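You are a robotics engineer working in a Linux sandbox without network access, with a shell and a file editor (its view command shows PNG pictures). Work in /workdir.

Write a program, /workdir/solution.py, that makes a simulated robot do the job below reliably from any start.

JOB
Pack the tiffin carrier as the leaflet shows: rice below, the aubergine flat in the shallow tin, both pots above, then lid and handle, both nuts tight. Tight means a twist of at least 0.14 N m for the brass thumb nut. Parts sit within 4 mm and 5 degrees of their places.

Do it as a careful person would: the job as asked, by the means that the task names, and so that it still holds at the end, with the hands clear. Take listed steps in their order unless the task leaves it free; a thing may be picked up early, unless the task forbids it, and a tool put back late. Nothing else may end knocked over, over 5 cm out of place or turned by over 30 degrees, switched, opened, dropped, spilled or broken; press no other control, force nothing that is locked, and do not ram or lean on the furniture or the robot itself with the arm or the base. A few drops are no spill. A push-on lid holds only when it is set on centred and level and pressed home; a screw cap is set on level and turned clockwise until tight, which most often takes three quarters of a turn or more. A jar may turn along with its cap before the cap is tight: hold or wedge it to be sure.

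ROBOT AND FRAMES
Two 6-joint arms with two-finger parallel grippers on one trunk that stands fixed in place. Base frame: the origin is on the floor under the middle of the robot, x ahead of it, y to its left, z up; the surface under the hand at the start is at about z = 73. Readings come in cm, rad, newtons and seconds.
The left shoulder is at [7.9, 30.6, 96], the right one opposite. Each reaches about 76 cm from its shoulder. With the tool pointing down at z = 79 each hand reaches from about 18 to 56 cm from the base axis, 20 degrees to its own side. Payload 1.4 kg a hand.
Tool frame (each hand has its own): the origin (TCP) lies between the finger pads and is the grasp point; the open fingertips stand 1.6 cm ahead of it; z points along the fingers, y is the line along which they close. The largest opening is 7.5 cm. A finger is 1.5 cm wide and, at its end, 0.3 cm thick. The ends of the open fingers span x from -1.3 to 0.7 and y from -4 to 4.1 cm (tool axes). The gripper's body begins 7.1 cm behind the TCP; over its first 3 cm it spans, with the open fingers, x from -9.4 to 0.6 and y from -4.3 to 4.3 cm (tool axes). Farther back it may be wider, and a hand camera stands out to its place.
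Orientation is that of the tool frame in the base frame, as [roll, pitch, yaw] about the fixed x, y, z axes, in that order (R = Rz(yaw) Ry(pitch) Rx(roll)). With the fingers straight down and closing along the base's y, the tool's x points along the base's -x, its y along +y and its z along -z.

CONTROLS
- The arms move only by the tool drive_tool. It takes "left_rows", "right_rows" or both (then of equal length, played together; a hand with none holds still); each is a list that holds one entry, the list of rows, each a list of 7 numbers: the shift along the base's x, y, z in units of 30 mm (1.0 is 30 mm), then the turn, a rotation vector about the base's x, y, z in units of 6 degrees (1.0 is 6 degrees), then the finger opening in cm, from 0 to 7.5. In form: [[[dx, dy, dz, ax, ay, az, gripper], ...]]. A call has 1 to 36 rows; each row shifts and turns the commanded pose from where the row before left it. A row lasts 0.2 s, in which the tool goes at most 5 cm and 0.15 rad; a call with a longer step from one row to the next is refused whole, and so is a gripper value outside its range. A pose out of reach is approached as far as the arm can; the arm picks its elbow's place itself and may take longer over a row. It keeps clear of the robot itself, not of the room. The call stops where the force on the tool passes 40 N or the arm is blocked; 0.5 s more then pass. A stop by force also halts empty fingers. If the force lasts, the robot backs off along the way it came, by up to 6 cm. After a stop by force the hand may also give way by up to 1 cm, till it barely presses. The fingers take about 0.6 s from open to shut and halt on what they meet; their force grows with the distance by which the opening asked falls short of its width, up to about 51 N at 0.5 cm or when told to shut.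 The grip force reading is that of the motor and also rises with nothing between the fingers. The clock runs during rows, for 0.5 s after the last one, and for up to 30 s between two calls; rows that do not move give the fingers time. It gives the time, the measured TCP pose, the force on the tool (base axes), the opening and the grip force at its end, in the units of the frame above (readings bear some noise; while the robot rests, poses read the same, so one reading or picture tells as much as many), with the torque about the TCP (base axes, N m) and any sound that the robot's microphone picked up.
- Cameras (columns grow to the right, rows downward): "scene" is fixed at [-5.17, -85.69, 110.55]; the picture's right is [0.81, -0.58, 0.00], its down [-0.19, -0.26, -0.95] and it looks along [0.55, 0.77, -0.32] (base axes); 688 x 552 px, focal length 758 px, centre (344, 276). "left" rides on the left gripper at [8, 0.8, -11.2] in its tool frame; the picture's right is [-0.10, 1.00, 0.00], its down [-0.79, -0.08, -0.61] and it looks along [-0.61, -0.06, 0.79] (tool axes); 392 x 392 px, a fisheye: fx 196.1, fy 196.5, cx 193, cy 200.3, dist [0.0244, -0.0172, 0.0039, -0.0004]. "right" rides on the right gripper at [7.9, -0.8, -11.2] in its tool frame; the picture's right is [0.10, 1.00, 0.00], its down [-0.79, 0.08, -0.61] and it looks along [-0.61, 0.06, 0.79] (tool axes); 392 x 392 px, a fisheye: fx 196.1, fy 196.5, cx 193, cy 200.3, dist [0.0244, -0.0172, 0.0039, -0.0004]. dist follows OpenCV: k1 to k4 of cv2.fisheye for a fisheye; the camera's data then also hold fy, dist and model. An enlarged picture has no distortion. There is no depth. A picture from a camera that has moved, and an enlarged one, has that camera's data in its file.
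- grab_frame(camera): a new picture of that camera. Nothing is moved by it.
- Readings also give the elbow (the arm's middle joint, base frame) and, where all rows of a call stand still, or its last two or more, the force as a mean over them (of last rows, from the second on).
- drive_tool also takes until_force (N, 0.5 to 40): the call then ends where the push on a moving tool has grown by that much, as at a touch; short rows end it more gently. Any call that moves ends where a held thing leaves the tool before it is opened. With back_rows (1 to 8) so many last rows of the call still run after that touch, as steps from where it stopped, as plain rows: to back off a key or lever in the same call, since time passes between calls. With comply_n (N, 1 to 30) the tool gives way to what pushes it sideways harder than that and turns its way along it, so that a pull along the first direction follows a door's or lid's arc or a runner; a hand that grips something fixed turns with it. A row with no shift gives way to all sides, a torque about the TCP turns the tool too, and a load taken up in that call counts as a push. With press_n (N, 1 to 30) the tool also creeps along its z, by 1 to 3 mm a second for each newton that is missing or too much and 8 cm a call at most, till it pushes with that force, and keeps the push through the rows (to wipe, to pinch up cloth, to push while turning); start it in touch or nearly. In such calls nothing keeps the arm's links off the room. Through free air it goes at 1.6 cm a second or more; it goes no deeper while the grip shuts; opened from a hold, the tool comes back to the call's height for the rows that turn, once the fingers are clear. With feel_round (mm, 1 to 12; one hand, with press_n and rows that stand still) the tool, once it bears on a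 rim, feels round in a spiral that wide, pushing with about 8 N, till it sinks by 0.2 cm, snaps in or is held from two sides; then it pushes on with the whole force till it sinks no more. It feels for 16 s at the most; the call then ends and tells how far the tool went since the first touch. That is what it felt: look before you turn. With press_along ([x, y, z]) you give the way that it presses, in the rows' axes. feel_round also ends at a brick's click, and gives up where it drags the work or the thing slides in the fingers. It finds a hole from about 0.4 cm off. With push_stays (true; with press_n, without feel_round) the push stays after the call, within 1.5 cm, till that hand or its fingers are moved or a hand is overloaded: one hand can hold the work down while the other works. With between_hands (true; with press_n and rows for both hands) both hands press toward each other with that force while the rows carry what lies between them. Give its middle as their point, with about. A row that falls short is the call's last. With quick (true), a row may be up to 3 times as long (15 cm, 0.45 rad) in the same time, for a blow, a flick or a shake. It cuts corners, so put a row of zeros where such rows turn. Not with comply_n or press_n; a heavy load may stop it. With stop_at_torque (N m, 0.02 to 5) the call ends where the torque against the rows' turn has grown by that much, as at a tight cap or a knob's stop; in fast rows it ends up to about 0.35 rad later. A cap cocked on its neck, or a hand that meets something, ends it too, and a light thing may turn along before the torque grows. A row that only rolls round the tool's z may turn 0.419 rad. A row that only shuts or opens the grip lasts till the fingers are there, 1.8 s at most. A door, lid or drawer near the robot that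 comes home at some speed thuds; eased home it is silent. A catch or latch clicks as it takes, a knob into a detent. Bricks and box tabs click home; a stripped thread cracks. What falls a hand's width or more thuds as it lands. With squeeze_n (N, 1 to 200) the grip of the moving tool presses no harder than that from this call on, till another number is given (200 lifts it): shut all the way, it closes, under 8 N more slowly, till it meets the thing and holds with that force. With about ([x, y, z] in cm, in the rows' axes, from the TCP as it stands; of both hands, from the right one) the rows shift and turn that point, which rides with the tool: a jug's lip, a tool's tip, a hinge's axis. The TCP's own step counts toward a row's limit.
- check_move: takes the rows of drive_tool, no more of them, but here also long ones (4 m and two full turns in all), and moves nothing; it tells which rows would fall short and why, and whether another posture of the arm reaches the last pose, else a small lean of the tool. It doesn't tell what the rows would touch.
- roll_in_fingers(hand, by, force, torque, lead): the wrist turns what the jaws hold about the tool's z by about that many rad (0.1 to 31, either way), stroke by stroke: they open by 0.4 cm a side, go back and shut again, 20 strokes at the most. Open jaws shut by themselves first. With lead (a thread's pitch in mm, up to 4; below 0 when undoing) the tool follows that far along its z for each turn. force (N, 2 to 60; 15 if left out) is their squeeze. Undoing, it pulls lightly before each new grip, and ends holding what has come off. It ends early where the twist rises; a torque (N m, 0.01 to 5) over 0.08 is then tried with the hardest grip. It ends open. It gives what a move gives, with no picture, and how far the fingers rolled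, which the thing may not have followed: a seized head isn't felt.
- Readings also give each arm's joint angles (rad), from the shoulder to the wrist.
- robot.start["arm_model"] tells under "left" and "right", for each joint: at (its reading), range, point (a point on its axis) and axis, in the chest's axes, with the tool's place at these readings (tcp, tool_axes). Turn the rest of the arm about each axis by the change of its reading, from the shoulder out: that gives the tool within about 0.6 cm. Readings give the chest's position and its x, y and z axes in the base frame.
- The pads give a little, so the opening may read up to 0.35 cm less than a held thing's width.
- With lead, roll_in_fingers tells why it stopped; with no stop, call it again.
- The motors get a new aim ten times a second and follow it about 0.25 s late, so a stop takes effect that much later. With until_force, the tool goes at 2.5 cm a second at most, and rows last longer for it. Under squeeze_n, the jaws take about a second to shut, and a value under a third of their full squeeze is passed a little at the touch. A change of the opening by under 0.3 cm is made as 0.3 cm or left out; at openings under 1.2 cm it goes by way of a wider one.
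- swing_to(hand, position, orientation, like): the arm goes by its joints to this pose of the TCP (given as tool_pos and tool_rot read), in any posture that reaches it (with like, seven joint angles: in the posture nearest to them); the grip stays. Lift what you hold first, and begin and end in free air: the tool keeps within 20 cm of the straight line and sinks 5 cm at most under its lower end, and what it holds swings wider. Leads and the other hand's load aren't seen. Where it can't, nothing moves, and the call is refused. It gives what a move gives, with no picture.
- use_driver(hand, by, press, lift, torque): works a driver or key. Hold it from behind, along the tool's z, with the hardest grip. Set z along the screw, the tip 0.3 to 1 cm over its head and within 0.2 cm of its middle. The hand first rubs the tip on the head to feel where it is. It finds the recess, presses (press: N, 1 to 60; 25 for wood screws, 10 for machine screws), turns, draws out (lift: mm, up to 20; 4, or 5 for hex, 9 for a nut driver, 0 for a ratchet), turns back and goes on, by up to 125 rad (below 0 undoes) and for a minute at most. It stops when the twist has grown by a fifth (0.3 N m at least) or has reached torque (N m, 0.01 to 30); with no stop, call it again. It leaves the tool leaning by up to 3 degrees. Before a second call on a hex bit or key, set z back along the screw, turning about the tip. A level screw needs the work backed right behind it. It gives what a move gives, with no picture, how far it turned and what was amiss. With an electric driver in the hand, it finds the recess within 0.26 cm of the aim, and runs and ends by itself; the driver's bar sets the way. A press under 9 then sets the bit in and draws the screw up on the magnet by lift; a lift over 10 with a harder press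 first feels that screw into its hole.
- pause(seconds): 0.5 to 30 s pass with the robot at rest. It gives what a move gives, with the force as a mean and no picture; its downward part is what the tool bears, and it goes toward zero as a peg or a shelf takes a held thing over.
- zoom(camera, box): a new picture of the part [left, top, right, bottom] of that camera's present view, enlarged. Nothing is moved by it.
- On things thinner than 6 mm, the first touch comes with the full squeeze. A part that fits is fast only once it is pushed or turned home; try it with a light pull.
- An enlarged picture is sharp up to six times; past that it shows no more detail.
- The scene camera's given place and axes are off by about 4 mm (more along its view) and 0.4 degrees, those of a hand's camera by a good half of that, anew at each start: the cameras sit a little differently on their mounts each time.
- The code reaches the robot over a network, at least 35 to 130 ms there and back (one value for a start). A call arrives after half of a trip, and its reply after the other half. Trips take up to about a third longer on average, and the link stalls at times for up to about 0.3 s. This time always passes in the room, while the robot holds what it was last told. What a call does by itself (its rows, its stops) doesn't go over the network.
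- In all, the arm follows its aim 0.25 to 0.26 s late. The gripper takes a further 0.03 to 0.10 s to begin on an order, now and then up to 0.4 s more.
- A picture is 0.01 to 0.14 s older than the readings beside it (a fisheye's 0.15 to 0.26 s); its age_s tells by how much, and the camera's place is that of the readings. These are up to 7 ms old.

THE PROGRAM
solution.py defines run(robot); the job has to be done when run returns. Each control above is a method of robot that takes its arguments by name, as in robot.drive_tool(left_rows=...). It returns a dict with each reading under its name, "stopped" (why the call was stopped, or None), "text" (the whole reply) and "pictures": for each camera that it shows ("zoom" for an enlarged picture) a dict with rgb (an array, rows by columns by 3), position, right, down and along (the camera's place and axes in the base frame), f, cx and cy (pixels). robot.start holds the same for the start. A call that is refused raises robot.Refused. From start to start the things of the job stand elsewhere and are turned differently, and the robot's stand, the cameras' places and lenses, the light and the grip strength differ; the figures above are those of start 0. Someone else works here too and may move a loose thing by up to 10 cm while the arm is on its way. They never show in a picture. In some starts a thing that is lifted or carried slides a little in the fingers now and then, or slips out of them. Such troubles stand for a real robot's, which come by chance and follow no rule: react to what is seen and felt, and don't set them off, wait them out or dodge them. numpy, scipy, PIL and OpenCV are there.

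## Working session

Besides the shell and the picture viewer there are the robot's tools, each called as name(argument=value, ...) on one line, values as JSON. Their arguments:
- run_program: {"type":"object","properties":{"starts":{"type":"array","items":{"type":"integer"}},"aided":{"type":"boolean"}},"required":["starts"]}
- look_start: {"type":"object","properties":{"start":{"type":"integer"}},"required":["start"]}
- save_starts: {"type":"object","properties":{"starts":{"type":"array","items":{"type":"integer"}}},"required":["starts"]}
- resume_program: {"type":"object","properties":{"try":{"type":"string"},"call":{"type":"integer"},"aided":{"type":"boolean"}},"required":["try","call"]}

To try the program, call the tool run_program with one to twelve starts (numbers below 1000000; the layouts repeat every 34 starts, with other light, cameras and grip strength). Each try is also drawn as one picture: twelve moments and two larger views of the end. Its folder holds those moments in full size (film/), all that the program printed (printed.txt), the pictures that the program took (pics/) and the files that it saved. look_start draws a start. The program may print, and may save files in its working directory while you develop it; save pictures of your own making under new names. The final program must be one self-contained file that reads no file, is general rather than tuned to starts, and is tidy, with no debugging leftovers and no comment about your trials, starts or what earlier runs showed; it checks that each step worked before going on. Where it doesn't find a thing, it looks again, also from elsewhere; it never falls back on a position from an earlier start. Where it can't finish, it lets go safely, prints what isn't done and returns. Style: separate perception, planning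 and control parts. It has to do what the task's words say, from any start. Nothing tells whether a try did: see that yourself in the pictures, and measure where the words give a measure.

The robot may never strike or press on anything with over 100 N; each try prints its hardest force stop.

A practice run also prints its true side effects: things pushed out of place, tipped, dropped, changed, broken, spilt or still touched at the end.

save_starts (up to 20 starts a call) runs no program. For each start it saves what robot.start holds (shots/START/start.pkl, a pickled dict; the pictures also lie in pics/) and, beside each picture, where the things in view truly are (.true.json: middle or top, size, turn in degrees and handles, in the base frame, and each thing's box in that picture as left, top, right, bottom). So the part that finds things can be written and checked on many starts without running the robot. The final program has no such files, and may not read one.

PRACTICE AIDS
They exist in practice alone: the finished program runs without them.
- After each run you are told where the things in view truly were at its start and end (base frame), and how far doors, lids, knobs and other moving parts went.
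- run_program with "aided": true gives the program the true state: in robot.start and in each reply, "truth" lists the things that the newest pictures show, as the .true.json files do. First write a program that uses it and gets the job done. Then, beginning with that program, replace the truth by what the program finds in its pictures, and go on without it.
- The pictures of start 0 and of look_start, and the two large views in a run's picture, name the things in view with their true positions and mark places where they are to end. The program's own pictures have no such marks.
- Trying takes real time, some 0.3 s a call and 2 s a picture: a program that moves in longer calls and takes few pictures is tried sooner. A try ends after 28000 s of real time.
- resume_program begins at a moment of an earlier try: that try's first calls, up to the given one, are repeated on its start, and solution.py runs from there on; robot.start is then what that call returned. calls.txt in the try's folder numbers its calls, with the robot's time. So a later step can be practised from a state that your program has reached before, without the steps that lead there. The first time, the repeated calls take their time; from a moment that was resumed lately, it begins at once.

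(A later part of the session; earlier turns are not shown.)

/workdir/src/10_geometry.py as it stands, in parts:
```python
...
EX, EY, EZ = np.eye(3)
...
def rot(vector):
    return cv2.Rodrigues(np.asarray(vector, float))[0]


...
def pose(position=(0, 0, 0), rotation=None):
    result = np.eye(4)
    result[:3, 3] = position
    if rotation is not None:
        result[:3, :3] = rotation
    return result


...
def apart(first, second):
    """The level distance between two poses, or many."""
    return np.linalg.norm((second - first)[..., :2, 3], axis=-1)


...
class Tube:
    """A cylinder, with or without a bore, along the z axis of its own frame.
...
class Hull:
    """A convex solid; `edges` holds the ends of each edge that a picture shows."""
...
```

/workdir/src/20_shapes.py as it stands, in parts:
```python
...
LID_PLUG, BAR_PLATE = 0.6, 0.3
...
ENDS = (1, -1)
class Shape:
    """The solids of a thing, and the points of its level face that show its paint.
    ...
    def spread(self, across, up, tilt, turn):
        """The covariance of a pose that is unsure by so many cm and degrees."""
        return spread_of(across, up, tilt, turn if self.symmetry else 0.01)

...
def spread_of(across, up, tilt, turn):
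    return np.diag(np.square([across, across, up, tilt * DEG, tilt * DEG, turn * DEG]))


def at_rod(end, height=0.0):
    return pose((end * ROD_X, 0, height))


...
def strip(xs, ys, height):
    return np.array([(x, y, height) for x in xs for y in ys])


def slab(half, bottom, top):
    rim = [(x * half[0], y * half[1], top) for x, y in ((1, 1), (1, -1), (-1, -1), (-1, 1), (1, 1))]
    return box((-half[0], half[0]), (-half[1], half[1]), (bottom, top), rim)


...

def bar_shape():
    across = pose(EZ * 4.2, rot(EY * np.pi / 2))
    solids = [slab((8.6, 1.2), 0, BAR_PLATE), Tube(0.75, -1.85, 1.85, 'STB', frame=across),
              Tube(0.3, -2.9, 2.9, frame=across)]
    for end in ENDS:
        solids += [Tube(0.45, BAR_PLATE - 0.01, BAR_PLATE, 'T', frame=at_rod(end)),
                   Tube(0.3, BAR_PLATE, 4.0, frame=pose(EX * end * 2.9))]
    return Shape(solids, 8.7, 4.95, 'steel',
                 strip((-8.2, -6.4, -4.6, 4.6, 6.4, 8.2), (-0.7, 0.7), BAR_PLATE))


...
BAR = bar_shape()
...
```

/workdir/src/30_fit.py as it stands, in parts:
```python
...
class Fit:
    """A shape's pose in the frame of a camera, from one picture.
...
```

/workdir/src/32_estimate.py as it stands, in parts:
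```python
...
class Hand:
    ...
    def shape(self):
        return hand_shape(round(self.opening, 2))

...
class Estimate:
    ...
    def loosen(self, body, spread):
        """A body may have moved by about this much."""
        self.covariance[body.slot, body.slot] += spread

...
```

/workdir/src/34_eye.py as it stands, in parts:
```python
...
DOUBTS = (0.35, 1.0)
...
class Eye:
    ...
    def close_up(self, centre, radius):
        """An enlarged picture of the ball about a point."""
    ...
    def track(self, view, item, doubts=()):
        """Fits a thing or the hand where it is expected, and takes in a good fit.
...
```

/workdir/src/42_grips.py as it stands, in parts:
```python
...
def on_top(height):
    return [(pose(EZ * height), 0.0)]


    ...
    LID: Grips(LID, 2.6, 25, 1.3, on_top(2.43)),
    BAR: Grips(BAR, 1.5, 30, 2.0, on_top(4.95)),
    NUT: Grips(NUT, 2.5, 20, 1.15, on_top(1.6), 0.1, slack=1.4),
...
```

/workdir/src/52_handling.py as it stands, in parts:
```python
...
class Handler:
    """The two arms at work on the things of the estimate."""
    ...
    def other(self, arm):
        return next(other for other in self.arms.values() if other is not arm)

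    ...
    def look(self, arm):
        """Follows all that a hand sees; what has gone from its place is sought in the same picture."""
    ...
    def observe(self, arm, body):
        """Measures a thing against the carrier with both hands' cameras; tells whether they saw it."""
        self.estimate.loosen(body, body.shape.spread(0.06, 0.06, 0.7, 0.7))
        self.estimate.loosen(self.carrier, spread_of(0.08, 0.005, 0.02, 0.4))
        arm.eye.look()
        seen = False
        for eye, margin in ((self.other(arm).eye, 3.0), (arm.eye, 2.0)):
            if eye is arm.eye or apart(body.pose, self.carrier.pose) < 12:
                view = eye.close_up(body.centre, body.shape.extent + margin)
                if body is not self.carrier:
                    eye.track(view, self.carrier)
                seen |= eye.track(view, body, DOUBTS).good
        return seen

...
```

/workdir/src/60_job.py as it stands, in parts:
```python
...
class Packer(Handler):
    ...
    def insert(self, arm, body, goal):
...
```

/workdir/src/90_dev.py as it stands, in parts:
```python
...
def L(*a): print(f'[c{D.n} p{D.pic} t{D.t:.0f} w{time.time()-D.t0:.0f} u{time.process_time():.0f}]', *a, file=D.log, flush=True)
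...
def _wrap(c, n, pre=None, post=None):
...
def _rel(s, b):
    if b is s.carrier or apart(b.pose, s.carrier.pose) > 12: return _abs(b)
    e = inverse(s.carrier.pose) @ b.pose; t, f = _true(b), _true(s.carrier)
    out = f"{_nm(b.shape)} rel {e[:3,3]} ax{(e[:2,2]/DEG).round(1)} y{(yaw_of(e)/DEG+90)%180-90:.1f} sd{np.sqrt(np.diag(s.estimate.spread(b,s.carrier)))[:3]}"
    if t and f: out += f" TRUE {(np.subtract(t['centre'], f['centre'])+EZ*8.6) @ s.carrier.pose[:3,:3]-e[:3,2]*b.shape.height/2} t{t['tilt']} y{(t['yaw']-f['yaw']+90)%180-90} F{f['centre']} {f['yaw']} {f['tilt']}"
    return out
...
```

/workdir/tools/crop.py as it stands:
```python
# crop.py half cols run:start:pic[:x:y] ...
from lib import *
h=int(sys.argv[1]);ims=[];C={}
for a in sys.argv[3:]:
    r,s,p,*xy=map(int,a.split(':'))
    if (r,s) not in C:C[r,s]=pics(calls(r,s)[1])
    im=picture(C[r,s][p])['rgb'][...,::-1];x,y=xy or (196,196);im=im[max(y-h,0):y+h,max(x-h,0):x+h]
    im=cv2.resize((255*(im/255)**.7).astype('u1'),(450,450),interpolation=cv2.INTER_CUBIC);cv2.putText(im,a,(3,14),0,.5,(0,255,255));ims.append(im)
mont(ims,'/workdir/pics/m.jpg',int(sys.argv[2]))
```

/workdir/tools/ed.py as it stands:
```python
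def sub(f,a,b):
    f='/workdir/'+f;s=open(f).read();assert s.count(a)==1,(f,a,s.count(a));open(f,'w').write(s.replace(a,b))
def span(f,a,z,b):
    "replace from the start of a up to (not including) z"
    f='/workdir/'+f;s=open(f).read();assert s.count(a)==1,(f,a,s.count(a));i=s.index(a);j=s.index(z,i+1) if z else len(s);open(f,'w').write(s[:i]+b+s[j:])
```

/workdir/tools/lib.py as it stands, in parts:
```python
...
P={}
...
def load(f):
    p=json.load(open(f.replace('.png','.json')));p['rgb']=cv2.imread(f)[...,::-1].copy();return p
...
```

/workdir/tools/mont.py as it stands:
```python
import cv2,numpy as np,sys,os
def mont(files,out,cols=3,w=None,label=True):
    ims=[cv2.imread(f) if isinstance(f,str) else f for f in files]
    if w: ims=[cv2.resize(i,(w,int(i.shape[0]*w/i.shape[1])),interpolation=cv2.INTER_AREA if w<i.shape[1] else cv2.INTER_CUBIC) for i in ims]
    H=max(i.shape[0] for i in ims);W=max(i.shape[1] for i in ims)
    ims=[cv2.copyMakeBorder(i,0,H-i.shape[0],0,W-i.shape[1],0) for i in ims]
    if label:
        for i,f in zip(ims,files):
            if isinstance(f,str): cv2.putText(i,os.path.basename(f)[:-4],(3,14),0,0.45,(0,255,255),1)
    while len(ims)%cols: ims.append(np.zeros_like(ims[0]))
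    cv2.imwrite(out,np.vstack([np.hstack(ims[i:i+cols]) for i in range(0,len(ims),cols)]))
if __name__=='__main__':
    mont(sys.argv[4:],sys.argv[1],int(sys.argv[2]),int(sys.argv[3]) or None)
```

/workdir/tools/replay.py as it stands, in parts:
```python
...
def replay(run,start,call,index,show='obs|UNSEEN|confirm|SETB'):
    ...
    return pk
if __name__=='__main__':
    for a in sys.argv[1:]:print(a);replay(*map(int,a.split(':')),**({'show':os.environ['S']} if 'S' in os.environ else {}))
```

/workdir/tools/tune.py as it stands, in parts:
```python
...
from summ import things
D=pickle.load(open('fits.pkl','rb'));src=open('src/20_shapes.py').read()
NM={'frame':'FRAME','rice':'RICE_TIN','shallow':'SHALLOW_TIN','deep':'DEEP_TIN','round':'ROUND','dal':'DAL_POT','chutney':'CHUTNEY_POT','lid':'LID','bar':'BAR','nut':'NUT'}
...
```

```bash
cd /workdir; grep -n "PICK handle" -A60 runs/010_start16/log.txt | cut -c1-230 | head -90
```

```text
52:[c46 p29 t60 w123 u14] PICK handle right [25.6 -2.8 78.7] hd87 ln-0 room0.87
53-    went left [26.  25.  99.5] hd-79 ln55 room0.13 off [0.39 0.03]
54-    p29 ?nut 83v100p72 
55-    went right [25.6 -2.8 83.2] hd87 ln-0 room0.72 off [0.19 0.02]
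56-    s(0.5) 0.11/1.2
57-    p30 boar 85 shal 70 fram 65 rice 74 bar 77 deep 67 lid 68 
58-    p31 boar 83 bar 80 fram 89 lid 92 shal 75 rice 75 
59-[c52 p32 t74 w146 u15] confirm bar [25.8 -2.6 76.8] t0 err[-0.3  0.3  0.1] T0
60-    s(0.5) 0.69/1.5 0.15/0.6
61-    p32 bar 75 
62-    p33 boar 83 bar 76 fram 89 lid 96 rice 73 
63-[c55 p34 t76 w152 u15] confirm bar [25.7 -2.8 76.5] t2 err[-0.4  0.1 -0.2] T0
64-    s(0.15) 0.34/2.9 0.14/0.9
65-    s(0.06) 0.23/0.6 0.04/0.6
66-    grip right 0.0 -> 1.46 29.7
67-[c60 p34 t85 w163 u15] SET DOWN handle [ 31.73 -47.06  72.95]
68-    went right [ 31.7 -47.1  79.3] hd31 ln-0 room0.94 off [0.44 0.01]
69-    p34 ~bar 84v100p98 
70-    p35 boar 93 bar 72 fram 74s20 lid 76 plat 83 shal 67 rice 63 
71-[c63 p36 t92 w181 u16] obs bar [ 31.6 -46.5  77.3] t2 err[-0.1  0.3 -0.5] T2
72-    s(0.25) 0.80/2.2 0.23/0.6
73-[c65 p36 t95 w186 u16] release bar [ 31.8 -47.1  75.4] t0 err[ 0.1 -0.3 -2.4] T2
74-    p36 bar 70 
75-    p37 boar 93 bar 73 fram 66 lid 77 plat 87 shal 70 chut 58 rice 68 
76-[c69 p38 t98 w195 u16] confirm bar [ 31.8 -47.1  75.4] t0 err[-0.   0.1 -0.1] T0
77-[c69 p38 t98 w195 u16] STEP move_frame []
78-[c69 p38 t98 w195 u16] PICK frame right [52.2 -9.5 89.1] hd4 ln22 room0.51
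79-    went right [52.2 -9.5 93.6] hd4 ln22 room0.31 off [0.41 0.01]
80-    s(0.5) 0.23/0.6
81-    p38 bar 74 
82-    p39 boar 86 fram 77 deep 81 rice 74 dal 56 
83-[c73 p40 t104 w205 u17] confirm frame [51.7 -2.2 83. ] t1 err[-0.7  0.2  0.2] T0
84-    s(0.5) 0.25/1.3
85-    p40 ~fram 70v100p100 
86-    p41 boar! 14v24p100 fram 66 deep! 77s92v100p83 rice! 72s102v91p100 dal 51s30 
87-    p42 ?deep 81v100p88 ?rice 78v100p0 
88-[c76 p43 t104 w211 u18] discover right rice [51.2 18.7 76.5] t0 err[-0.6  0.2 -0.1] T0; deep [ 51.5 -21.8  76.5] t0 err[-0.3  0.2 -0.1] T0 | missing []
89-    p43 ?rice 84v100p99 
90-[c77 p44 t104 w212 u18] confirm frame [51.9 -2.2 83. ] t0 err[-0.5  0.2  0.2] T0
91-    s(0.15) 0.33/1.2 0.19/0.8 0.33/1.1 0.40/0.9 0.10/1.0
92-    s(0.06) 0.13/0.8 0.10/0.8 0.22/1.1
93-    grip right 0.0 -> 0.54 49.9
94-[c86 p44 t119 w231 u18] SET DOWN frame [31.36 -3.7  74.16]
95-    went right [ 34.9 -10.2  91.2] hd31 ln23 room0.91 off [0.54 0.03]
96-    p44 fram 73 
97-    p45 boar 64 fram 73 lid 86 deep 75s13 plat 90 shal 72 rice 70s24 dal 66 
98-    p46 fram 75s12 
99-[c90 p47 t122 w241 u19] obs frame [31.8 -4.4 84.2] t2 err[-0.3  0.2  0.3] T2
100-    s(0.25) 1.12/2.4 0.15/0.3
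101-[c92 p47 t126 w247 u19] release frame [31.5 -3.5 83. ] t1 err[-0.6  1.1 -0.9] T2
102-    p47 fram 78 
103-    p48 boar 91 fram 76 deep 77 lid 80 plat 91 shal 72 rice 68 dal 75 
104-[c96 p49 t130 w254 u19] confirm frame [31.3 -3.6 82.8] t0 err[-0.2  0.3  0. ] T0
105-[c96 p49 t130 w254 u19] STEP pack ['rice']
106-[c96 p49 t130 w254 u19] PICK rice tin left [45.4 19.4 79.2] hd-90 ln11 room0.82
107-    went right [ 26.  -28.   99.5] hd78 ln35 room0.15 off [0.22 0.01]
108-    p49 fram 76 
109-    went left [45.4 19.4 83.7] hd-90 ln11 room0.68 off [0.47 0.03]
110-    s(0.5) 0.41/1.5 0.15/0.3
111-    p50 boar 90 fram 71 deep 72 lid 91 plat 80 shal 61 rice 66 
112-    p51 boar! 37v25p100 plat 99 rice 77 shal 78 fram 71 roun 80 roun 87 
--
290:[c279 p133 t325 w648 u38] PICK handle right [ 31.7 -47.3  77.5] hd30 ln0 room0.97
291-    went right [ 31.7 -47.3  82. ] hd30 ln0 room0.83 off [0.32 0.01]
292-    s(0.5) 0.23/0.6
293-    p133 fram 78 ~lid 90v97p100 
294-    p134 boar 95 bar 77 fram! 39v72p100 plat 92 chut 58 
295-[c283 p135 t331 w660 u38] confirm bar [ 32.  -47.2  75.5] t0 err[ 0.2  0.  -0. ] T0
296-    s(0.5) 0.99/0.7 0.02/0.6
297-    p135 bar 74 
298-    p136 boar 96 bar 76 fram! 40v63p100 plat 91 chut 73 
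299-[c286 p137 t334 w667 u38] confirm bar [ 31.8 -47.2  75.2] t2 err[ 0.  -0.  -0.3] T0
300-    s(0.15) 0.31/1.4 0.18/0.7 0.08/0.7
301-    s(0.06) 0.13/0.7 0.09/0.7 0.05/0.8
302-    grip right 0.0 -> 1.46 26.2
303-[c293 p137 t344 w682 u38] INSERT handle right [31.2 -3.6 94. ] hd-57 ln-1 room0.34
304-    went right [31.2 -3.6 97.2] hd-57 ln-1 room0.21 off [0.3  0.02]
305-    p137 ~bar 87v100p79 
306-    p138 boar 89 bar 71 fram 80 
307-    p139 fram 51s12 ~bar 66v87p97 
308-[c297 p140 t350 w700 u39] obs bar rel [ 0.08  0.03 19.19] ax[6.2 2.7] y0.5 sd[0.03 0.03 0.06] TRUE [-0.39 -0.15 18.94] t2 y2.0 F[31.5, -3.9, 82.8] 122.0 0
309-    s(0.3) 0.55/6.8 0.11/1.2
310-    s(0.15) 0.20/1.2 0.14/0.6
311-    p140 fram 46 ~bar 53s10v74p75 
312-    p141 boar 94 bar 63s16 fram 91 
313-    p142 fram 50 ~bar 68s12v90p82 
314-[c302 p143 t355 w715 u40] obs bar rel [-0.06 -0.19 17.58] ax[-7.7 14.9] y0.7 sd[0.03 0.03 0.06] TRUE [-0.16 -0.67 17.93] t5 y1.0 F[31.5, -3.9, 82.8] 122.0 0
315-    s(0.08) 0.20/17.0 0.41/7.5 0.40/7.5 0.45/7.4 0.18/7.9 0.08/8.2
316-    p143 fram 51 ~bar 57v78p67 
317-    p144 boar 96 bar! 37v80p77 fram 80 
```

```bash
cd /workdir/tools; python crop.py 196 4 10:16:135 10:16:137 10:16:139 10:16:140 10:16:142 10:16:143 10:16:138 10:16:146; cd ..; python tools/mont.py pics/m2.jpg 4 450 runs/010_start16/dbg/{135,137,139,140,142,143,138,146}.jpg
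```

```text
(no output)
```

View /workdir/pics/m.jpg

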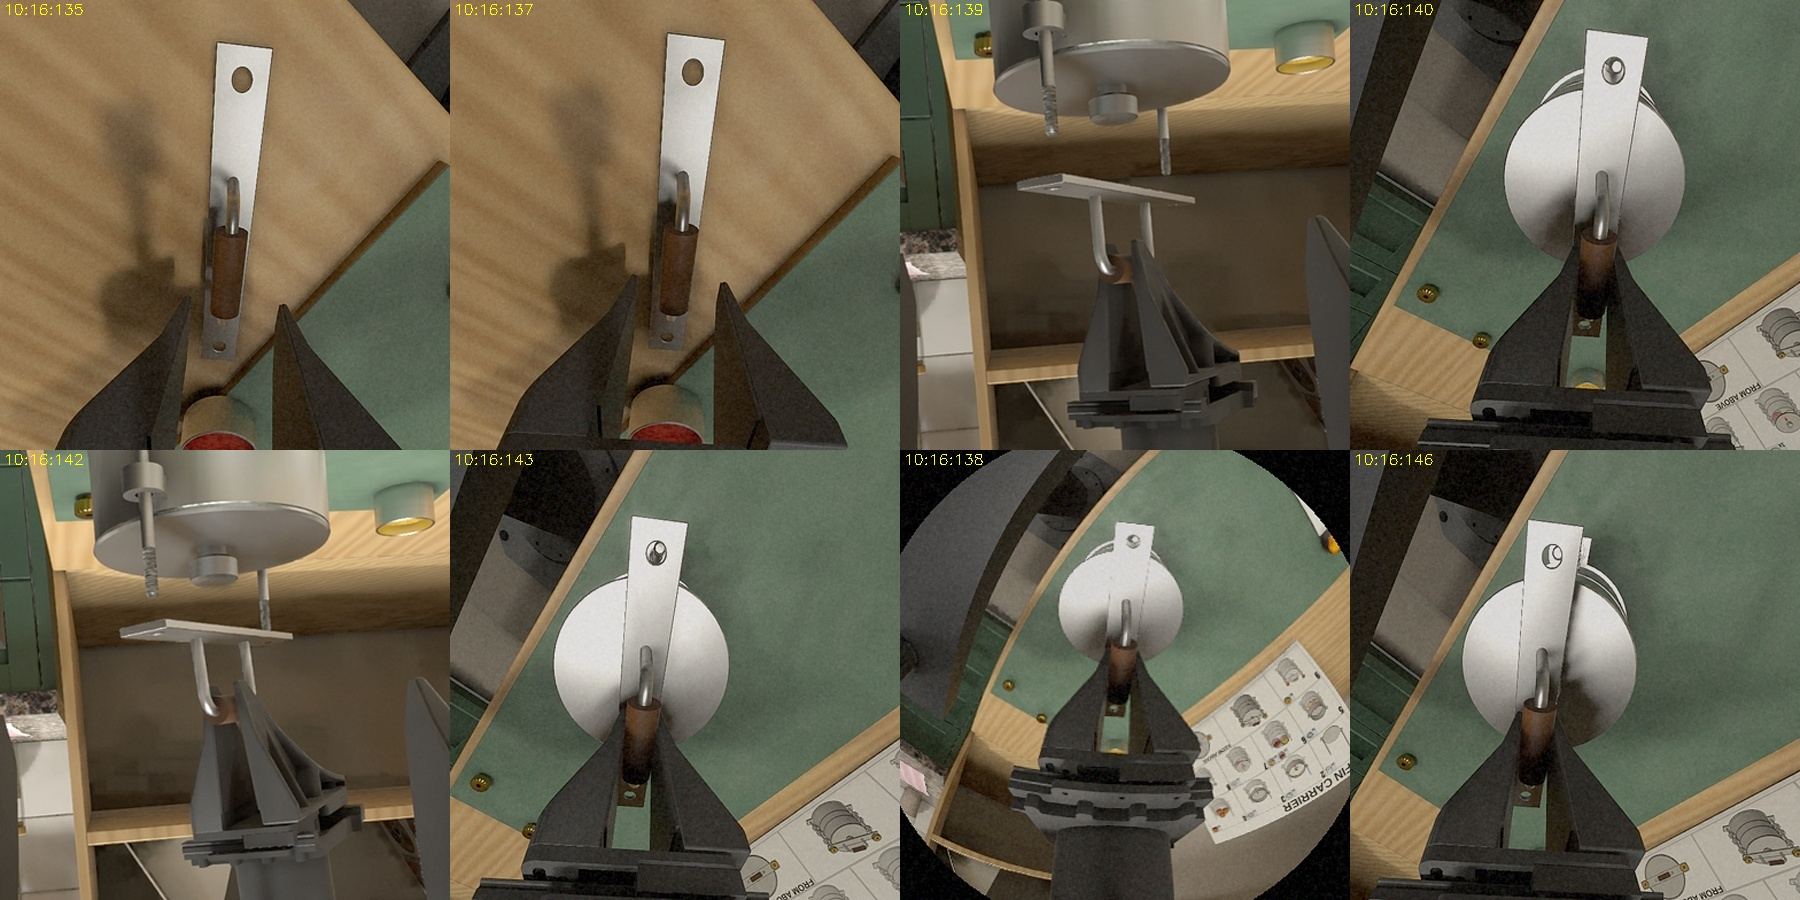

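View /workdir/pics/m2.jpg

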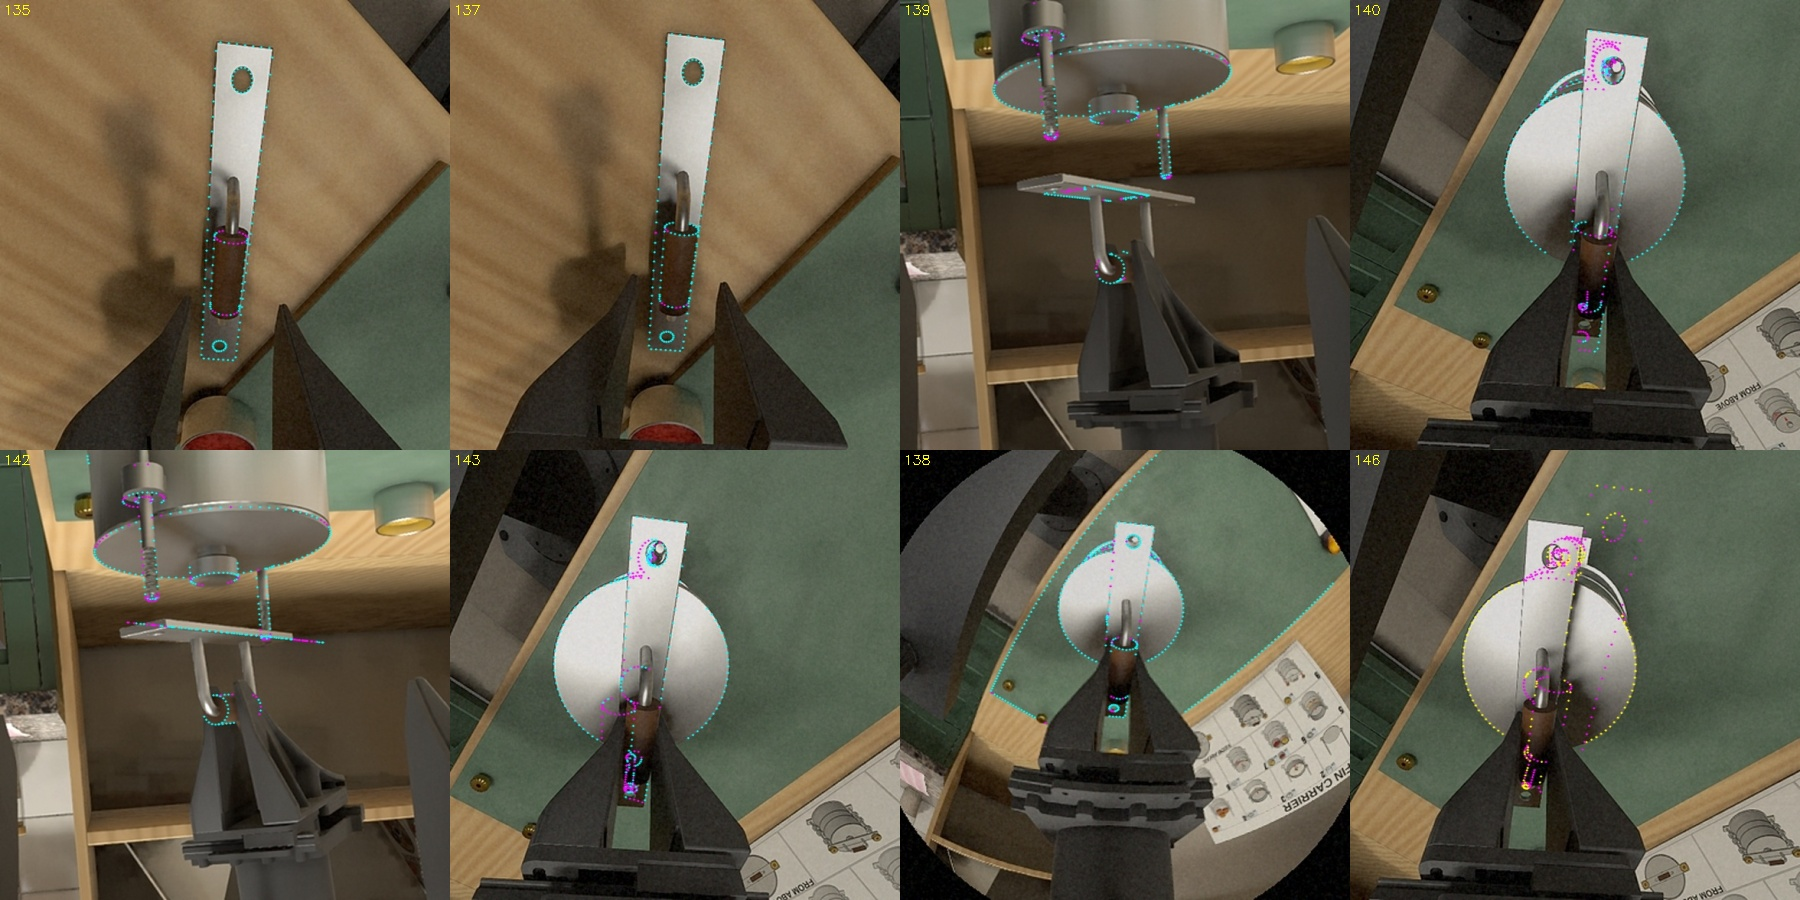

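```bash
cd /workdir; ls tools probes; cat tools/lib.py tools/ed.py; python - <<'E'
import json
d=json.load(open('shots/0/pics/000_scene.true.json'))
T=d['things'] if isinstance(d,dict) else d
for t in T: print({k:v for k,v in t.items() if k!='box'})
E
```

```text
probes:
nut1.py
nut2.py
nut3.py

tools:
build.sh
cal0.py
cal1.py
cal2.py
crop.py
dry.py
ed.py
lg
lib.py
meas.py
mock.py
mont.py
replay.py
smoke.py
summ.py
t1.py
t2.py
t3.py
t4.py
t5.py
t6.py
t7.py
t8.py
t9.py
tune.py
import sys,os,glob,pickle,json,time
os.environ['OMP_NUM_THREADS']='1';os.environ['OPENBLAS_NUM_THREADS']='1'
sys.path.insert(0,'/workdir/tools')
from mont import mont
P={}
for _f in sorted(glob.glob('/workdir/src/[0-8]*.py')): exec(compile(open(_f).read(),_f,'exec'))
np.set_printoptions(suppress=True,linewidth=200,precision=2)
SH={'frame':FRAME,'rice':RICE_TIN,'shallow':SHALLOW_TIN,'deep':DEEP_TIN,'round':ROUND,'dal':DAL_POT,'chutney':CHUTNEY_POT,'lid':LID,'bar':BAR,'nut':NUT,'platter':PLATTER,'board':BOARD}
def shape_of(name):
    for k,v in SH.items():
        if k in name.split(): return v
def true_pose(t):
    s=shape_of(t['name']);c=t['centre']
    return upright(c[0],c[1],(c[2]-s.height/2) if t['tilt'] else t['foot_top_z'][0],(t['yaw']+(90 if s in(BOARD,PLATTER) else 0))*DEG)
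def draw(fit,k=1,im=None):
    v=fit.view
    if im is None:im=cv2.resize((255*(v.rgb[...,::-1]/255)**.7).astype('u1'),None,fx=k,fy=k,interpolation=cv2.INTER_CUBIC)
    tr=fit.trace()
    if tr:
        d,w=tr.offsets(2.5)
        for u,a,b in zip(tr.pixels,d,w):
            cv2.circle(im,tuple((((u+.5)*k-.5)*16).round().astype(int).tolist()),14,(255,255,0) if b>0 and abs(a)<1.5 else (255,0,255),-1,cv2.LINE_AA,4)
    return im
def read_pose(r,s): return pose(r[s+'_tool_pos'],Rotation.from_euler('xyz',r[s+'_tool_rot']).as_matrix())
def load(f):
    p=json.load(open(f.replace('.png','.json')));p['rgb']=cv2.imread(f)[...,::-1].copy();return p
def ortho(v,cam,o,ex,ey,w,h,s):
    u=np.arange(w[0],w[1],1/s);vv=np.arange(h[1],h[0],-1/s);U,V=np.meshgrid(u,vv)
    X=np.array(o)+U[...,None]*ex+V[...,None]*ey;q=v.project(carry(inverse(cam),X))[0].astype('f')
    return cv2.remap(v.rgb[...,::-1].copy(),q[...,0],q[...,1],cv2.INTER_CUBIC)
def grid(im,w,h,s,g=.5):
    im=(255*(im/255)**g).astype('u1');o=im.copy()
    for u in range(int(np.ceil(w[0])),int(w[1])+1):x=int(round((u-w[0])*s));cv2.line(o,(x,0),(x,9999),(255,255,0));cv2.putText(im,str(u),(x+2,12),0,.4,(0,0,255))
    for u in range(int(np.ceil(h[0])),int(h[1])+1):y=int(round((h[1]-u)*s));cv2.line(o,(0,y),(9999,y),(255,255,0));cv2.putText(im,str(u),(2,y-2),0,.4,(0,0,255))
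    return cv2.addWeighted(im,.7,o,.3,0)
def calls(run,start):
    f=open(f'/workdir/runs/{int(run):03d}_start{start}/calls.pkl','rb');st=pickle.load(f);out=[]
    for _ in range(100000):
        try:out.append(pickle.load(f))
        except Exception:break
    return st,out
def picture(c):
    p=dict(list(c[2]['pictures'].values())[0]);p['rgb']=cv2.imdecode(p['rgb'],1);return p
def commands(st,cs,side):
    "(call, commanded pose, reading, rows, reply)"
    T=read_pose(st,side);out=[]
    for i,(n,k,r) in enumerate(cs):
        if side+'_rows' in k:
            rows=np.array(k[side+'_rows'][0]);T=T.copy()
            for x in rows:T[:3,3]+=x[:3]*3;T[:3,:3]=rot(x[3:6]*6*DEG)@T[:3,:3]
            if r['stopped']:T=read_pose(r,side)
            out.append((i+1,T,read_pose(r,side),rows,r))
    return out
class _U(pickle.Unpickler):
    def persistent_load(s, k): return None if k == 'robot' else globals()[k[1:]] if k[0] == 'G' else SH[k]
def state(run,start,call): return _U(open(f'/workdir/runs/{int(run):03d}_start{start}/state_{call}.pkl','rb')).load()
def states(run,start): return sorted(int(f.split('_')[-1][:-4]) for f in glob.glob(f'/workdir/runs/{int(run):03d}_start{start}/state_*.pkl'))
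def pics(cs): return {k+1:c for k,c in enumerate([(*c,i+1) for i,c in enumerate(cs) if c[2].get('pictures')])}
def arm_of(pk,side): return next(a for a in pk.arms.values() if a.side==side)
def sub(f,a,b):
    f='/workdir/'+f;s=open(f).read();assert s.count(a)==1,(f,a,s.count(a));open(f,'w').write(s.replace(a,b))
def span(f,a,z,b):
    "replace from the start of a up to (not including) z"
    f='/workdir/'+f;s=open(f).read();assert s.count(a)==1,(f,a,s.count(a));i=s.index(a);j=s.index(z,i+1) if z else len(s);open(f,'w').write(s[:i]+b+s[j:])
{'name': 'tiffin frame', 'centre': [46.3, -7.0, 82.8], 'size': [17.2, 13.2, 17.2], 'yaw': -90.0, 'tilt': 0, 'foot_top_z': [74.2, 91.4]}
{'name': 'rice tin', 'centre': [51.8, 13.5, 76.6], 'size': [16.7, 12.5, 4.8], 'yaw': -90.0, 'tilt': 0, 'foot_top_z': [74.2, 79.0]}
{'name': 'shallow tin', 'centre': [34.8, 11.5, 75.7], 'size': [16.7, 12.5, 3.0], 'yaw': -90.0, 'tilt': 0, 'foot_top_z': [74.2, 77.2]}
{'name': 'deep tin', 'centre': [51.8, -27.0, 76.6], 'size': [16.7, 12.5, 4.8], 'yaw': -90.0, 'tilt': 0, 'foot_top_z': [74.2, 79.0]}
{'name': 'golden aubergine round', 'centre': [37.3, 30.4, 75.6], 'size': [4.9, 4.9, 1.7], 'yaw': 106.0, 'tilt': 0, 'foot_top_z': [74.8, 76.5]}
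{'name': 'golden aubergine round', 'centre': [23.9, 7.7, 75.0], 'size': [4.9, 4.9, 1.7], 'yaw': -149.0, 'tilt': 0, 'foot_top_z': [74.2, 75.9]}
{'name': 'golden aubergine round', 'centre': [45.9, 27.2, 75.6], 'size': [4.9, 4.9, 1.7], 'yaw': 110.0, 'tilt': 0, 'foot_top_z': [74.8, 76.5]}
{'name': 'dal pot', 'centre': [50.5, -45.2, 75.9], 'size': [5.6, 5.6, 3.4], 'yaw': -111.0, 'tilt': 0, 'foot_top_z': [74.2, 77.6]}
{'name': 'chutney pot', 'centre': [36.7, -47.8, 75.4], 'size': [5.6, 5.6, 3.4], 'yaw': -48.0, 'tilt': 18, 'foot_top_z': [72.6, 78.2]}
{'name': 'tiffin lid', 'centre': [35.2, -33.3, 75.5], 'size': [12.7, 12.7, 2.7], 'yaw': 0.0, 'tilt': 0, 'foot_top_z': [74.2, 76.9]}
{'name': 'handle bar', 'centre': [24.6, -8.5, 76.7], 'size': [17.2, 2.4, 5.0], 'yaw': 87.0, 'tilt': 0, 'foot_top_z': [74.2, 79.1]}
{'name': 'brass thumb nut', 'centre': [24.7, -23.7, 75.0], 'size': [2.6, 2.6, 1.6], 'yaw': 75.0, 'tilt': 0, 'foot_top_z': [74.2, 75.8]}
{'name': 'brass thumb nut', 'centre': [25.4, -35.5, 75.0], 'size': [2.6, 2.6, 1.6], 'yaw': 18.0, 'tilt': 0, 'foot_top_z': [74.2, 75.8]}
{'name': 'long platter', 'centre': [37.8, 27.2, 74.5], 'size': [7.4, 23.5, 0.6], 'yaw': -90.0, 'tilt': 0, 'foot_top_z': [74.2, 74.8]}
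{'name': 'green styling board', 'centre': [41.3, -7.0, 73.6], 'size': [78.0, 38.0, 1.2], 'yaw': -90.0, 'tilt': 0, 'foot_top_z': [73.0, 74.2]}
{'name': 'red towel', 'centre': [57.1, 42.8, 75.5], 'corners': [[48.4, 38.8, 74.3], [68.8, 36.9, 73.1], [65.0, 48.8, 73.5], [48.8, 48.5, 73.5]], 'top_z': 80.6, 'own_corners': [[66.4, 35.6, 73.1], [55.7, 44.8, 73.1], [52.1, 36.2, 73.1], [65.2, 47.2, 73.1]], 'lies_open': 0.21}
```

```bash
cd /workdir/tools; cat > /tmp/e.py <<'E'
import sys;sys.path.insert(0,'/workdir/tools')
from ed import *
span('src/20_shapes.py','def bar_shape():',"    return Shape(solids, 8.7, 4.95",'''def bar_shape():
    across = pose(EZ * P.get('gz', 4.2), rot(EY * np.pi / 2))
    top = slab((8.6, 1.2), 0, BAR_PLATE)
    solids = [Hull(top.corners, [*top.edges, *top.edges * (1, 1, 0), *top.corners.reshape(-1, 2, 3)]),
              Tube(P.get('gr', 0.75), -P.get('gl', 1.95), P.get('gl', 1.95), 'STB', frame=across), Tube(0.3, -2.9, 2.9, frame=across)]
    for end in ENDS:
        solids += [Tube(P.get('h', 0.45), BAR_PLATE - 0.01, BAR_PLATE, 'T', frame=at_rod(end)),
                   Tube(P.get('lr', 0.3), BAR_PLATE, 3.3, 'S', frame=pose(EX * end * P.get('lx', 2.9)))]
''')
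span('src/52_handling.py',"        seen = False\n","        return seen",'''        seen = False
        for eye, margin in ((arm.eye, 2.0), (self.other(arm).eye, 3.0)):
            if eye is arm.eye or apart(body.pose, self.carrier.pose) < 12:
                view = eye.close_up(body.centre, body.shape.extent + margin)
                if body is not self.carrier:
                    eye.track(view, self.carrier)
                seen |= eye.track(view, body, () if seen else DOUBTS).good
''')
E
python /tmp/e.py
cat > calsh.py <<'E'
# gathers fits of a shape from replays, with the pictures of an observe step reordered
from replay import *
import replay as R
G=[]
def observe(s,arm,body):
    s.estimate.loosen(body, body.shape.spread(0.06, 0.06, 0.7, 0.7));s.estimate.loosen(s.carrier, spread_of(0.08, 0.005, 0.02, 0.4))
    arm.eye.look();oe=s.other(arm).eye;vs=[]
    if apart(body.pose,s.carrier.pose)<12:vs.append((oe,oe.close_up(body.centre,body.shape.extent+3)))
    vs.insert(0,(arm.eye,arm.eye.close_up(body.centre,body.shape.extent+2)));seen=False
    for e,v in vs:
        if body is not s.carrier:e.track(v,s.carrier)
        seen|=e.track(v,body,() if seen else DOUBTS).good
    L('obs' if seen else 'UNSEEN',R._rel(s,body));return seen
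Handler.observe=observe
R._wrap(Eye,'track',post=lambda f,*a:G.append(f) if f.good and f.view.lens is None and len(a)>3 else 0)
def tune(fs,make,p0,step=.06,rounds=3):
    P.update(p0)
    def sc():
        sh=make();return np.mean([Fit(f.view,sh,f.pose,sh.spread(.06,.1,1,.5),f.screens).quality for f in fs])
    best=sc();print(len(fs),best)
    for r in range(rounds):
        for k in p0:
            for d in (step,-step):
                ok=False
                for _ in range(5):
                    P[k]+=d;q=sc()
                    if q>best:best=q;ok=True
                    else:P[k]-=d;break
                if ok:break
        step/=2;print(round(best,3),{k:round(v,3) for k,v in P.items()},flush=True)
if __name__=='__main__':
    for a in sys.argv[1:]:print(a);replay(*map(int,a.split(':')),**({'show':os.environ['S']} if 'S' in os.environ else {}))
E
grep -H "STEP pack \['\(bar\|dal\|chut\)" ../runs/010_*/log.txt | sed 's/.*start//; s/.log.txt//; s/ t.*pack//' | tr '\n' ' '; python calsh.py 10:16:279:9
```

```text
1:[c384 p171 ['dal'] 16:[c279 p133 ['bar'] 20:[c409 p184 ['dal'] 20:[c461 p203 ['chutney'] 20:[c547 p238 ['bar'] 25:[c412 p185 ['dal'] 25:[c458 p204 ['chutney'] 25:[c595 p258 ['bar'] 26:[c298 p144 ['bar'] 4:[c295 p137 ['bar'] 10:16:279:9
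[c283 p135] confirm bar [ 31.9 -47.2 75.4] t1 err[ 0.1 -0. -0.1] T0
[c286 p137] confirm bar [ 31.8 -47.3 75.4] t1 err[ 0. -0.1 -0.1] T0
[c297 p140] obs bar rel [ 0.08 -0.04 18.88] ax[-1.2 0.1] sd[0.02 0.02 0.02] TRUE [-0.08 -0.03 18.93] t2
[c302 p143] obs bar rel [-0.07 -0.04 17.72] ax[-4.6 -2.1] sd[0.02 0.02 0.02] TRUE [-0.3 0.07 17.83] t5
[c310 p146] obs bar rel [ 0. 0.02 17.73] ax[-0.1 -9.5] sd[0.02 0.02 0.02] TRUE [-0.23 0.09 17.86] t10
[c320 p149] UNSEEN bar rel [-0.74 3.6 15.75] ax[ -0.8 -17.5] sd[0.19 0.19 0.17] TRUE [-0.46 2.62 16.54] t34
```

```bash
cd /workdir/tools; cat > /tmp/c1.py <<'E'
import sys;sys.path.insert(0,'/workdir/tools')
from calsh import *
for a in [(10,16,279,9),(10,20,547,9),(10,25,595,9),(10,26,298,9),(10,4,295,9)]:print(a);replay(*a,show='obs|UNS')
fs=[f for f in G if f.shape is BAR][::2]
tune(fs,bar_shape,dict(gz=4.2,gr=.75,gl=1.95,h=.45,lr=.3,lx=2.9))
E
timeout 550 python /tmp/c1.py | sed 's/ sd\[[^]]*\]//'
```

```text
(10, 16, 279, 9)
[c297 p140] obs bar rel [ 0.08 -0.04 18.88] ax[-1.2 0.1] TRUE [-0.08 -0.03 18.93] t2
[c302 p143] obs bar rel [-0.07 -0.04 17.72] ax[-4.6 -2.1] TRUE [-0.3 0.07 17.83] t5
[c310 p146] obs bar rel [ 0. 0.02 17.73] ax[-0.1 -9.5] TRUE [-0.23 0.09 17.86] t10
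[c320 p149] UNSEEN bar rel [-0.74 3.6 15.75] ax[ -0.8 -17.5] TRUE [-0.46 2.62 16.54] t34
(10, 20, 547, 9)
[c564 p245] obs bar rel [-0.19 0.39 18.71] ax[-1.4 -0.5] TRUE [-0.3 0.49 18.83] t2
[c568 p248] obs bar rel [-0.05 -0. 18.18] ax[-1.3 -0.6] TRUE [-0.23 0.08 18.33] t2
[c575 p251] obs bar rel [ 0.07 -0. 17.68] ax[-1.6 0.7] TRUE [-0.02 0.14 17.83] t2
[c585 p254] obs bar rel [ 0.01 0.05 16.44] ax[5.3 1.2] TRUE [-0.19 0.14 16.64] t5
(10, 25, 595, 9)
[c615 p267] obs bar rel [-0.14 0.3 19.03] ax[-1.5 -0.7] TRUE [-0.31 0.35 19.13] t2
[c621 p270] obs bar rel [ 0.05 0.02 18.39] ax[-1.6 -0.2] TRUE [-0.11 0.09 18.53] t2
[c626 p273] obs bar rel [-0. 0.13 17.73] ax[-1.6 -0.2] TRUE [-0.15 0.24 17.83] t2
[c635 p276] obs bar rel [ 0.08 -0.02 16.25] ax[-0. 0.4] TRUE [-0.19 0.09 16.32] t0
(10, 26, 298, 9)
[c317 p152] obs bar rel [ 0.37 0.12 18.46] ax[-0.9 -0.1] TRUE [ 0.22 0.11 18.53] t1
[c327 p155] obs bar rel [-0.16 -0.16 18.67] ax[-0.1 -0.2] TRUE [-0.27 -0.08 18.72] t0
[c336 p158] obs bar rel [-0.12 -0.05 17.75] ax[-0. 0.] TRUE [-0.28 -0.08 17.82] t0
[c346 p161] obs bar rel [ 0.19 -0.06 15.85] ax[-0.8 0.4] TRUE [ 0.01 -0.02 15.93] t1
[c355 p164] obs bar rel [ 0.04 -0.07 15.09] ax[0.2 0.5] TRUE [-0.1 -0.09 15.23] t0
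(10, 4, 295, 9)
[c315 p145] obs bar rel [-0.29 -0.16 18.99] ax[1.2 0.6] TRUE [-0.25 -0.19 18.83] t1
[c321 p148] obs bar rel [-0.1 -0.05 18.16] ax[ 2.3 -0.1] TRUE [ 0.01 -0.13 18.03] t3
[c328 p151] obs bar rel [-0.19 -0.05 17.8 ] ax[1.2 0.4] TRUE [-0.14 -0.07 17.63] t1
[c337 p154] obs bar rel [-0.05 -0.07 17.3 ] ax[-0.8 1.2] TRUE [-0.15 -0.12 17.23] t1
[c341 p157] obs bar rel [-0.04 -0.1 18.9 ] ax[0.1 0.8] TRUE [ 0.03 -0.19 18.73] t1
[c345 p160] obs bar rel [-0.25 -0.15 18.39] ax[3.1 0.3] TRUE [-0.18 -0.28 18.23] t4
[c352 p163] obs bar rel [ 0.06 0.02 17.45] ax[ 1.2 -0.5] TRUE [ 0.08 -0.02 17.33] t2
[c362 p166] obs bar rel [ 0.17 -0.06 15.6 ] ax[-4.8 2.1] TRUE [-0.06 -0.17 16.14] t9
29 0.7285067334916016
0.738 {'gz': 4.26, 'gr': 0.75, 'gl': 1.89, 'h': 0.45, 'lr': 0.3, 'lx': 2.9}
0.744 {'gz': 4.26, 'gr': 0.75, 'gl': 1.89, 'h': 0.45, 'lr': 0.33, 'lx': 2.96}
0.752 {'gz': 4.275, 'gr': 0.75, 'gl': 1.89, 'h': 0.465, 'lr': 0.315, 'lx': 2.99}
```

```bash
cd /workdir/tools; timeout 500 python calsh.py 10:1:384:6 10:25:412:6 10:25:458:7 10:20:409:6 10:20:461:7 | sed 's/ sd\[[^]]*\]//'
```

```text
10:1:384:6
[c0 p171] SETBACK no grip suits the dal pot
10:25:412:6
[c416 p187] confirm dal [ 58.6 -41. 75.8] t0 err[ 1.3 0.3 -0.1] T0
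[c419 p189] confirm dal [ 58.6 -41. 75.8] t0 err[ 1.3 0.3 -0.1] T0
[c428 p192] obs dal rel [-2.64 0.15 18.75] ax[ 0.3 -1.1] TRUE [-2.39 0.14 19. ] t1
[c435 p195] obs dal rel [-2.86 0.01 13.98] ax[-0.4 -0.5] TRUE [-2.69 -0.02 14.2 ] t1
[c443 p198] obs dal rel [-2.8 -0.02 13.57] ax[-0.3 -0.7] TRUE [-2.61 -0.07 13.8 ] t0
10:25:458:7
[c462 p206] confirm chutney [ 30. -44. 75.9] t0 err[ 1.2 0.1 -0. ] T0
[c465 p208] confirm chutney [ 30. -44. 75.8] t0 err[ 1.2 0.1 -0.1] T0
[c475 p211] obs chutney rel [ 3.03 0.04 18.18] ax[0.4 0.1] TRUE [ 3.11 -0.07 18.3 ] t1
[c480 p214] obs chutney rel [ 3.01 0.17 14.09] ax[0.6 0. ] TRUE [ 3.08 0.08 14.2 ] t0
[c486 p217] obs chutney rel [ 3.23 0.16 13.52] ax[ 0.4 -0.3] TRUE [ 3.31 0.08 13.7 ] t0
10:20:409:6
[c414 p186] confirm dal [ 53.8 -44.7 74.7] t0 err[-0. 0.1 -0. ] T0
[c417 p188] confirm dal [ 53.8 -44.8 74.7] t0 err[ 0. 0. -0.] T0
[c428 p191] obs dal rel [-3.24 0.12 19.07] ax[ 0.7 -0.9] TRUE [-3.34 0.12 19.21] t1
[c434 p194] obs dal rel [-3.11 0.04 14.2 ] ax[ 0.5 -0.6] TRUE [-3.18 0.02 14.3 ] t1
[c443 p197] obs dal rel [-3.04 0.09 13.43] ax[ 0.4 -0.9] TRUE [-3.13 0.11 13.51] t1
10:20:461:7
[c465 p205] confirm chutney [ 45.7 -35.7 75.8] t2 err[-0. 0.2 -0.1] T0
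[c468 p207] confirm chutney [ 45.7 -35.7 75.8] t1 err[-0. 0.2 -0.1] T0
[c478 p210] obs chutney rel [ 2.82 -0.11 18.9 ] ax[ 1. -0.1] TRUE [ 2.92 -0.12 19.1 ] t1
[c484 p213] obs chutney rel [ 3.15 0.14 14.59] ax[-0.1 -0.1] TRUE [ 3.12 0.14 14.59] t0
[c490 p216] obs chutney rel [ 2.99 0.13 13.46] ax[ 0.2 -0.5] TRUE [ 2.97 0.12 13.49] t1
```

```bash
cd /workdir; cat > /tmp/e.py <<'E'
import sys;sys.path.insert(0,'/workdir/tools')
from ed import *
span('src/20_shapes.py','def bar_shape():',"                 strip((-8.2",'''def bar_shape():
    plate, across = slab((8.6, 1.2), 0, BAR_PLATE), pose(EZ * 4.25, rot(EY * np.pi / 2))
    solids = [Hull(plate.corners, [*plate.edges, *plate.edges * (1, 1, 0), *plate.corners.reshape(-1, 2, 3)]),
              Tube(0.75, -1.9, 1.9, 'STB', frame=across), Tube(0.3, -3.0, 3.0, frame=across)]
    for end in ENDS:
        solids += [Tube(0.46, BAR_PLATE - 0.01, BAR_PLATE, 'T', frame=at_rod(end)),
                   Tube(0.31, BAR_PLATE, 3.3, 'S', frame=pose(EX * end * 3.0))]
    return Shape(solids, 8.7, 5.0, 'steel',
''')
sub('src/42_grips.py','on_top(4.95)','on_top(5.0)')
E
python /tmp/e.py; P=1 W=140 tools/lg 10 25 443 458;  P=1 W=140 tools/lg 10 25 486 500; P=1 W=140 tools/lg 10 20 443 461;  P=1 W=140 tools/lg 10 20 490 505
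```

```text
[c443 p198] obs dal rel [-2.84 -.04 13.55] ax[.2 .] y15.4 TRUE [-2.62 -.09 13.8] t0 y-24.0 F[31.7, -6.7, 82.8] -60.0 0; s(0.05) .13/0.4 .19/0.7 .10/0.5 .08/0.6 .04/0.5; p198 fram 63 dal 60 ; p199 boar 96 fram 63 dal 63 bar 75 ; p200 fram 72 ~dal 63v35p100 
[c451 p201] obs dal rel [-2.91 .03 9.41] ax[.5 .2] y15.3 TRUE [-2.58 -.01 9.7] t0 y-24.0 F[31.7, -6.7, 82.8] -60.0 0; s(0.1) .21/0.6 .06/0.7
[c453 p201] release dal rel [-2.86 .09 8.39] ax[.5 -.2] y15.3 ; p201 fram 77 ~dal 78v87p94 ; p202 boar 97 fram 70 bar 65 lid 78 dal 65 ; p203 fram 69 dal 66s11 
[c458 p204] obs dal rel [-2.7 -.17 8.48] ax[1.7 1.6] y15.2 TRUE [-2.58 -.18 8.7] t0 y-25.0 F[31.7, -6.7, 82.8] -60.0 0
[c458 p204] DONE dal pot
[c458 p204] STEP pack ['chutney']
[c458 p204] PICK chutney pot right [30.1 -43.9 77.2] hd-120 ln0 room0.64; went right [30.1 -43.9 81.7] hd-120 ln0 room0.64 off [.48 .01]; s(0.5) .48/0.8; p204 fram 70 ~dal 63v88p100 ; p205 boar 94 bar 81 lid 97 chut 61 nut 63 

[c486 p217] obs chutney rel [3.3 .15 13.56] ax[-1.1 -1.] y-60.2 TRUE [3.36 .1 13.7] t0 y48.0 F[31.7, -6.7, 82.8] -60.0 0; s(0.05) .26/1.5 .21/1.0 .10/0.6 .04/0.3; p217 fram 72 chut 66s11 ; p218 boar 96 fram 70 chut 71 ; p219 fram 73 chut 66 
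[c494 p220] obs chutney rel [3.09 -.03 9.88] ax[.4 1.1] y-60.1 TRUE [3.12 -.07 10.] t2 y48.0 F[31.7, -6.7, 82.8] -60.0 0; s(0.1) .46/1.1 .10/1.0
[c496 p220] release chutney rel [3.06 .11 8.48] ax[.4 .7] y-60.0 ; p220 fram 69 chut 74 ; p221 boar 99 fram 67 lid 83 chut 56 ; p222 fram 69 chut 59 

[c443 p197] obs dal rel [-2.97 .12 13.3] ax[.3 -1.2] y-59.8 TRUE [-3.12 .12 13.5] t1 y-16.0 F[34.5, -3.7, 82.8] -57.0 0; s(0.05) .12/1.2 .11/1.2 .20/0.8 .07/1.1 .07/1.2 .06/1.1 .05/1.0; p197 fram 71 ~dal 68v94p86 ; p198 boar 95 fram 72 lid 82 plat 90 dal 69 ; p199 fram 75 ~dal 73v59p96 
[c453 p200] obs dal rel [-3.09 -.2 9.87] ax[-1.6 .6] y-59.7 TRUE [-3.01 -.2 10.] t1 y-16.0 F[34.5, -3.7, 82.8] -57.0 0; s(0.1) .50/1.7 .15/0.6 .08/0.5
[c456 p200] release dal rel [-2.91 -.04 8.65] ax[-.4 -.1] y-59.6 ; p200 fram 71 dal 57 ; p201 boar 86 fram 67 plat 99 lid 88 dal 58s10 ; p202 fram 66 ~dal 71v79p100 
[c461 p203] obs dal rel [-2.77 -.25 8.18] ax[-.2 1.5] y-59.6 TRUE [-2.98 -.29 8.7] t0 y-17.0 F[34.5, -3.7, 82.8] -57.0 0
[c461 p203] DONE dal pot
[c461 p203] STEP pack ['chutney']
[c461 p203] PICK chutney pot right [45.6 -36. 77.2] hd75 ln0 room0.70; went right [45.6 -36. 81.7] hd75 ln0 room0.65 off [.59 .02]; s(0.5) .41/1.2; p203 fram 73 ~dal 78v86p95 ; p204 boar 93 bar 71 fram 62 lid 91 chut 58 nut 90 

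[c490 p216] obs chutney rel [2.94 .13 13.42] ax[.7 -.5] y-75.3 TRUE [2.96 .12 13.49] t1 y81.0 F[34.5, -3.7, 82.8] -57.0 0; s(0.05) .08/0.9 .21/1.1 .05/1.0; p216 fram 65 ~chut 75v91p97 ; p217 boar 99 fram 66s11 chut 70 lid 96 bar 68 ; p218 fram 66 chut 61 
[c496 p219] obs chutney rel [2.95 .1 9.59] ax[.2 -.7] y-75.3 TRUE [2.95 .14 9.79] t1 y81.0 F[34.5, -3.7, 82.8] -57.0 0; s(0.1) .30/0.7 .06/0.7
[c498 p219] release chutney rel [2.94 .25 8.51] ax[.3 -.7] y-75.3 ; p219 fram 62 chut 70 ; p220 boar 96 fram 65 lid 89 bar 55 chut 56 ; p221 fram 62 chut 67 
[c503 p222] obs chutney rel [3.02 -.04 8.56] ax[-1.2 .4] y-75.3 TRUE [3.02 -.03 8.69] t0 y80.0 F[34.5, -3.7, 82.8] -57.0 0
[c503 p222] DONE chutney pot
[c503 p222] STEP pack ['lid']
[c503 p222] PICK lid right [34. -19. 77.1] hd-45 ln11 room0.85; went right [34. -19. 81.6] hd-45 ln11 room0.91 off [.34 .01]; s(0.5) .28/0.8; p222 fram 59 chut 78 ; p223 boar 97 fram 79 lid 89 bar 59 
```

```bash
cd /workdir; python tools/mont.py pics/m2.jpg 4 450 runs/010_start20/dbg/{188,196,197,199,200,202,203,222}.jpg
```

```text
(no output)
```

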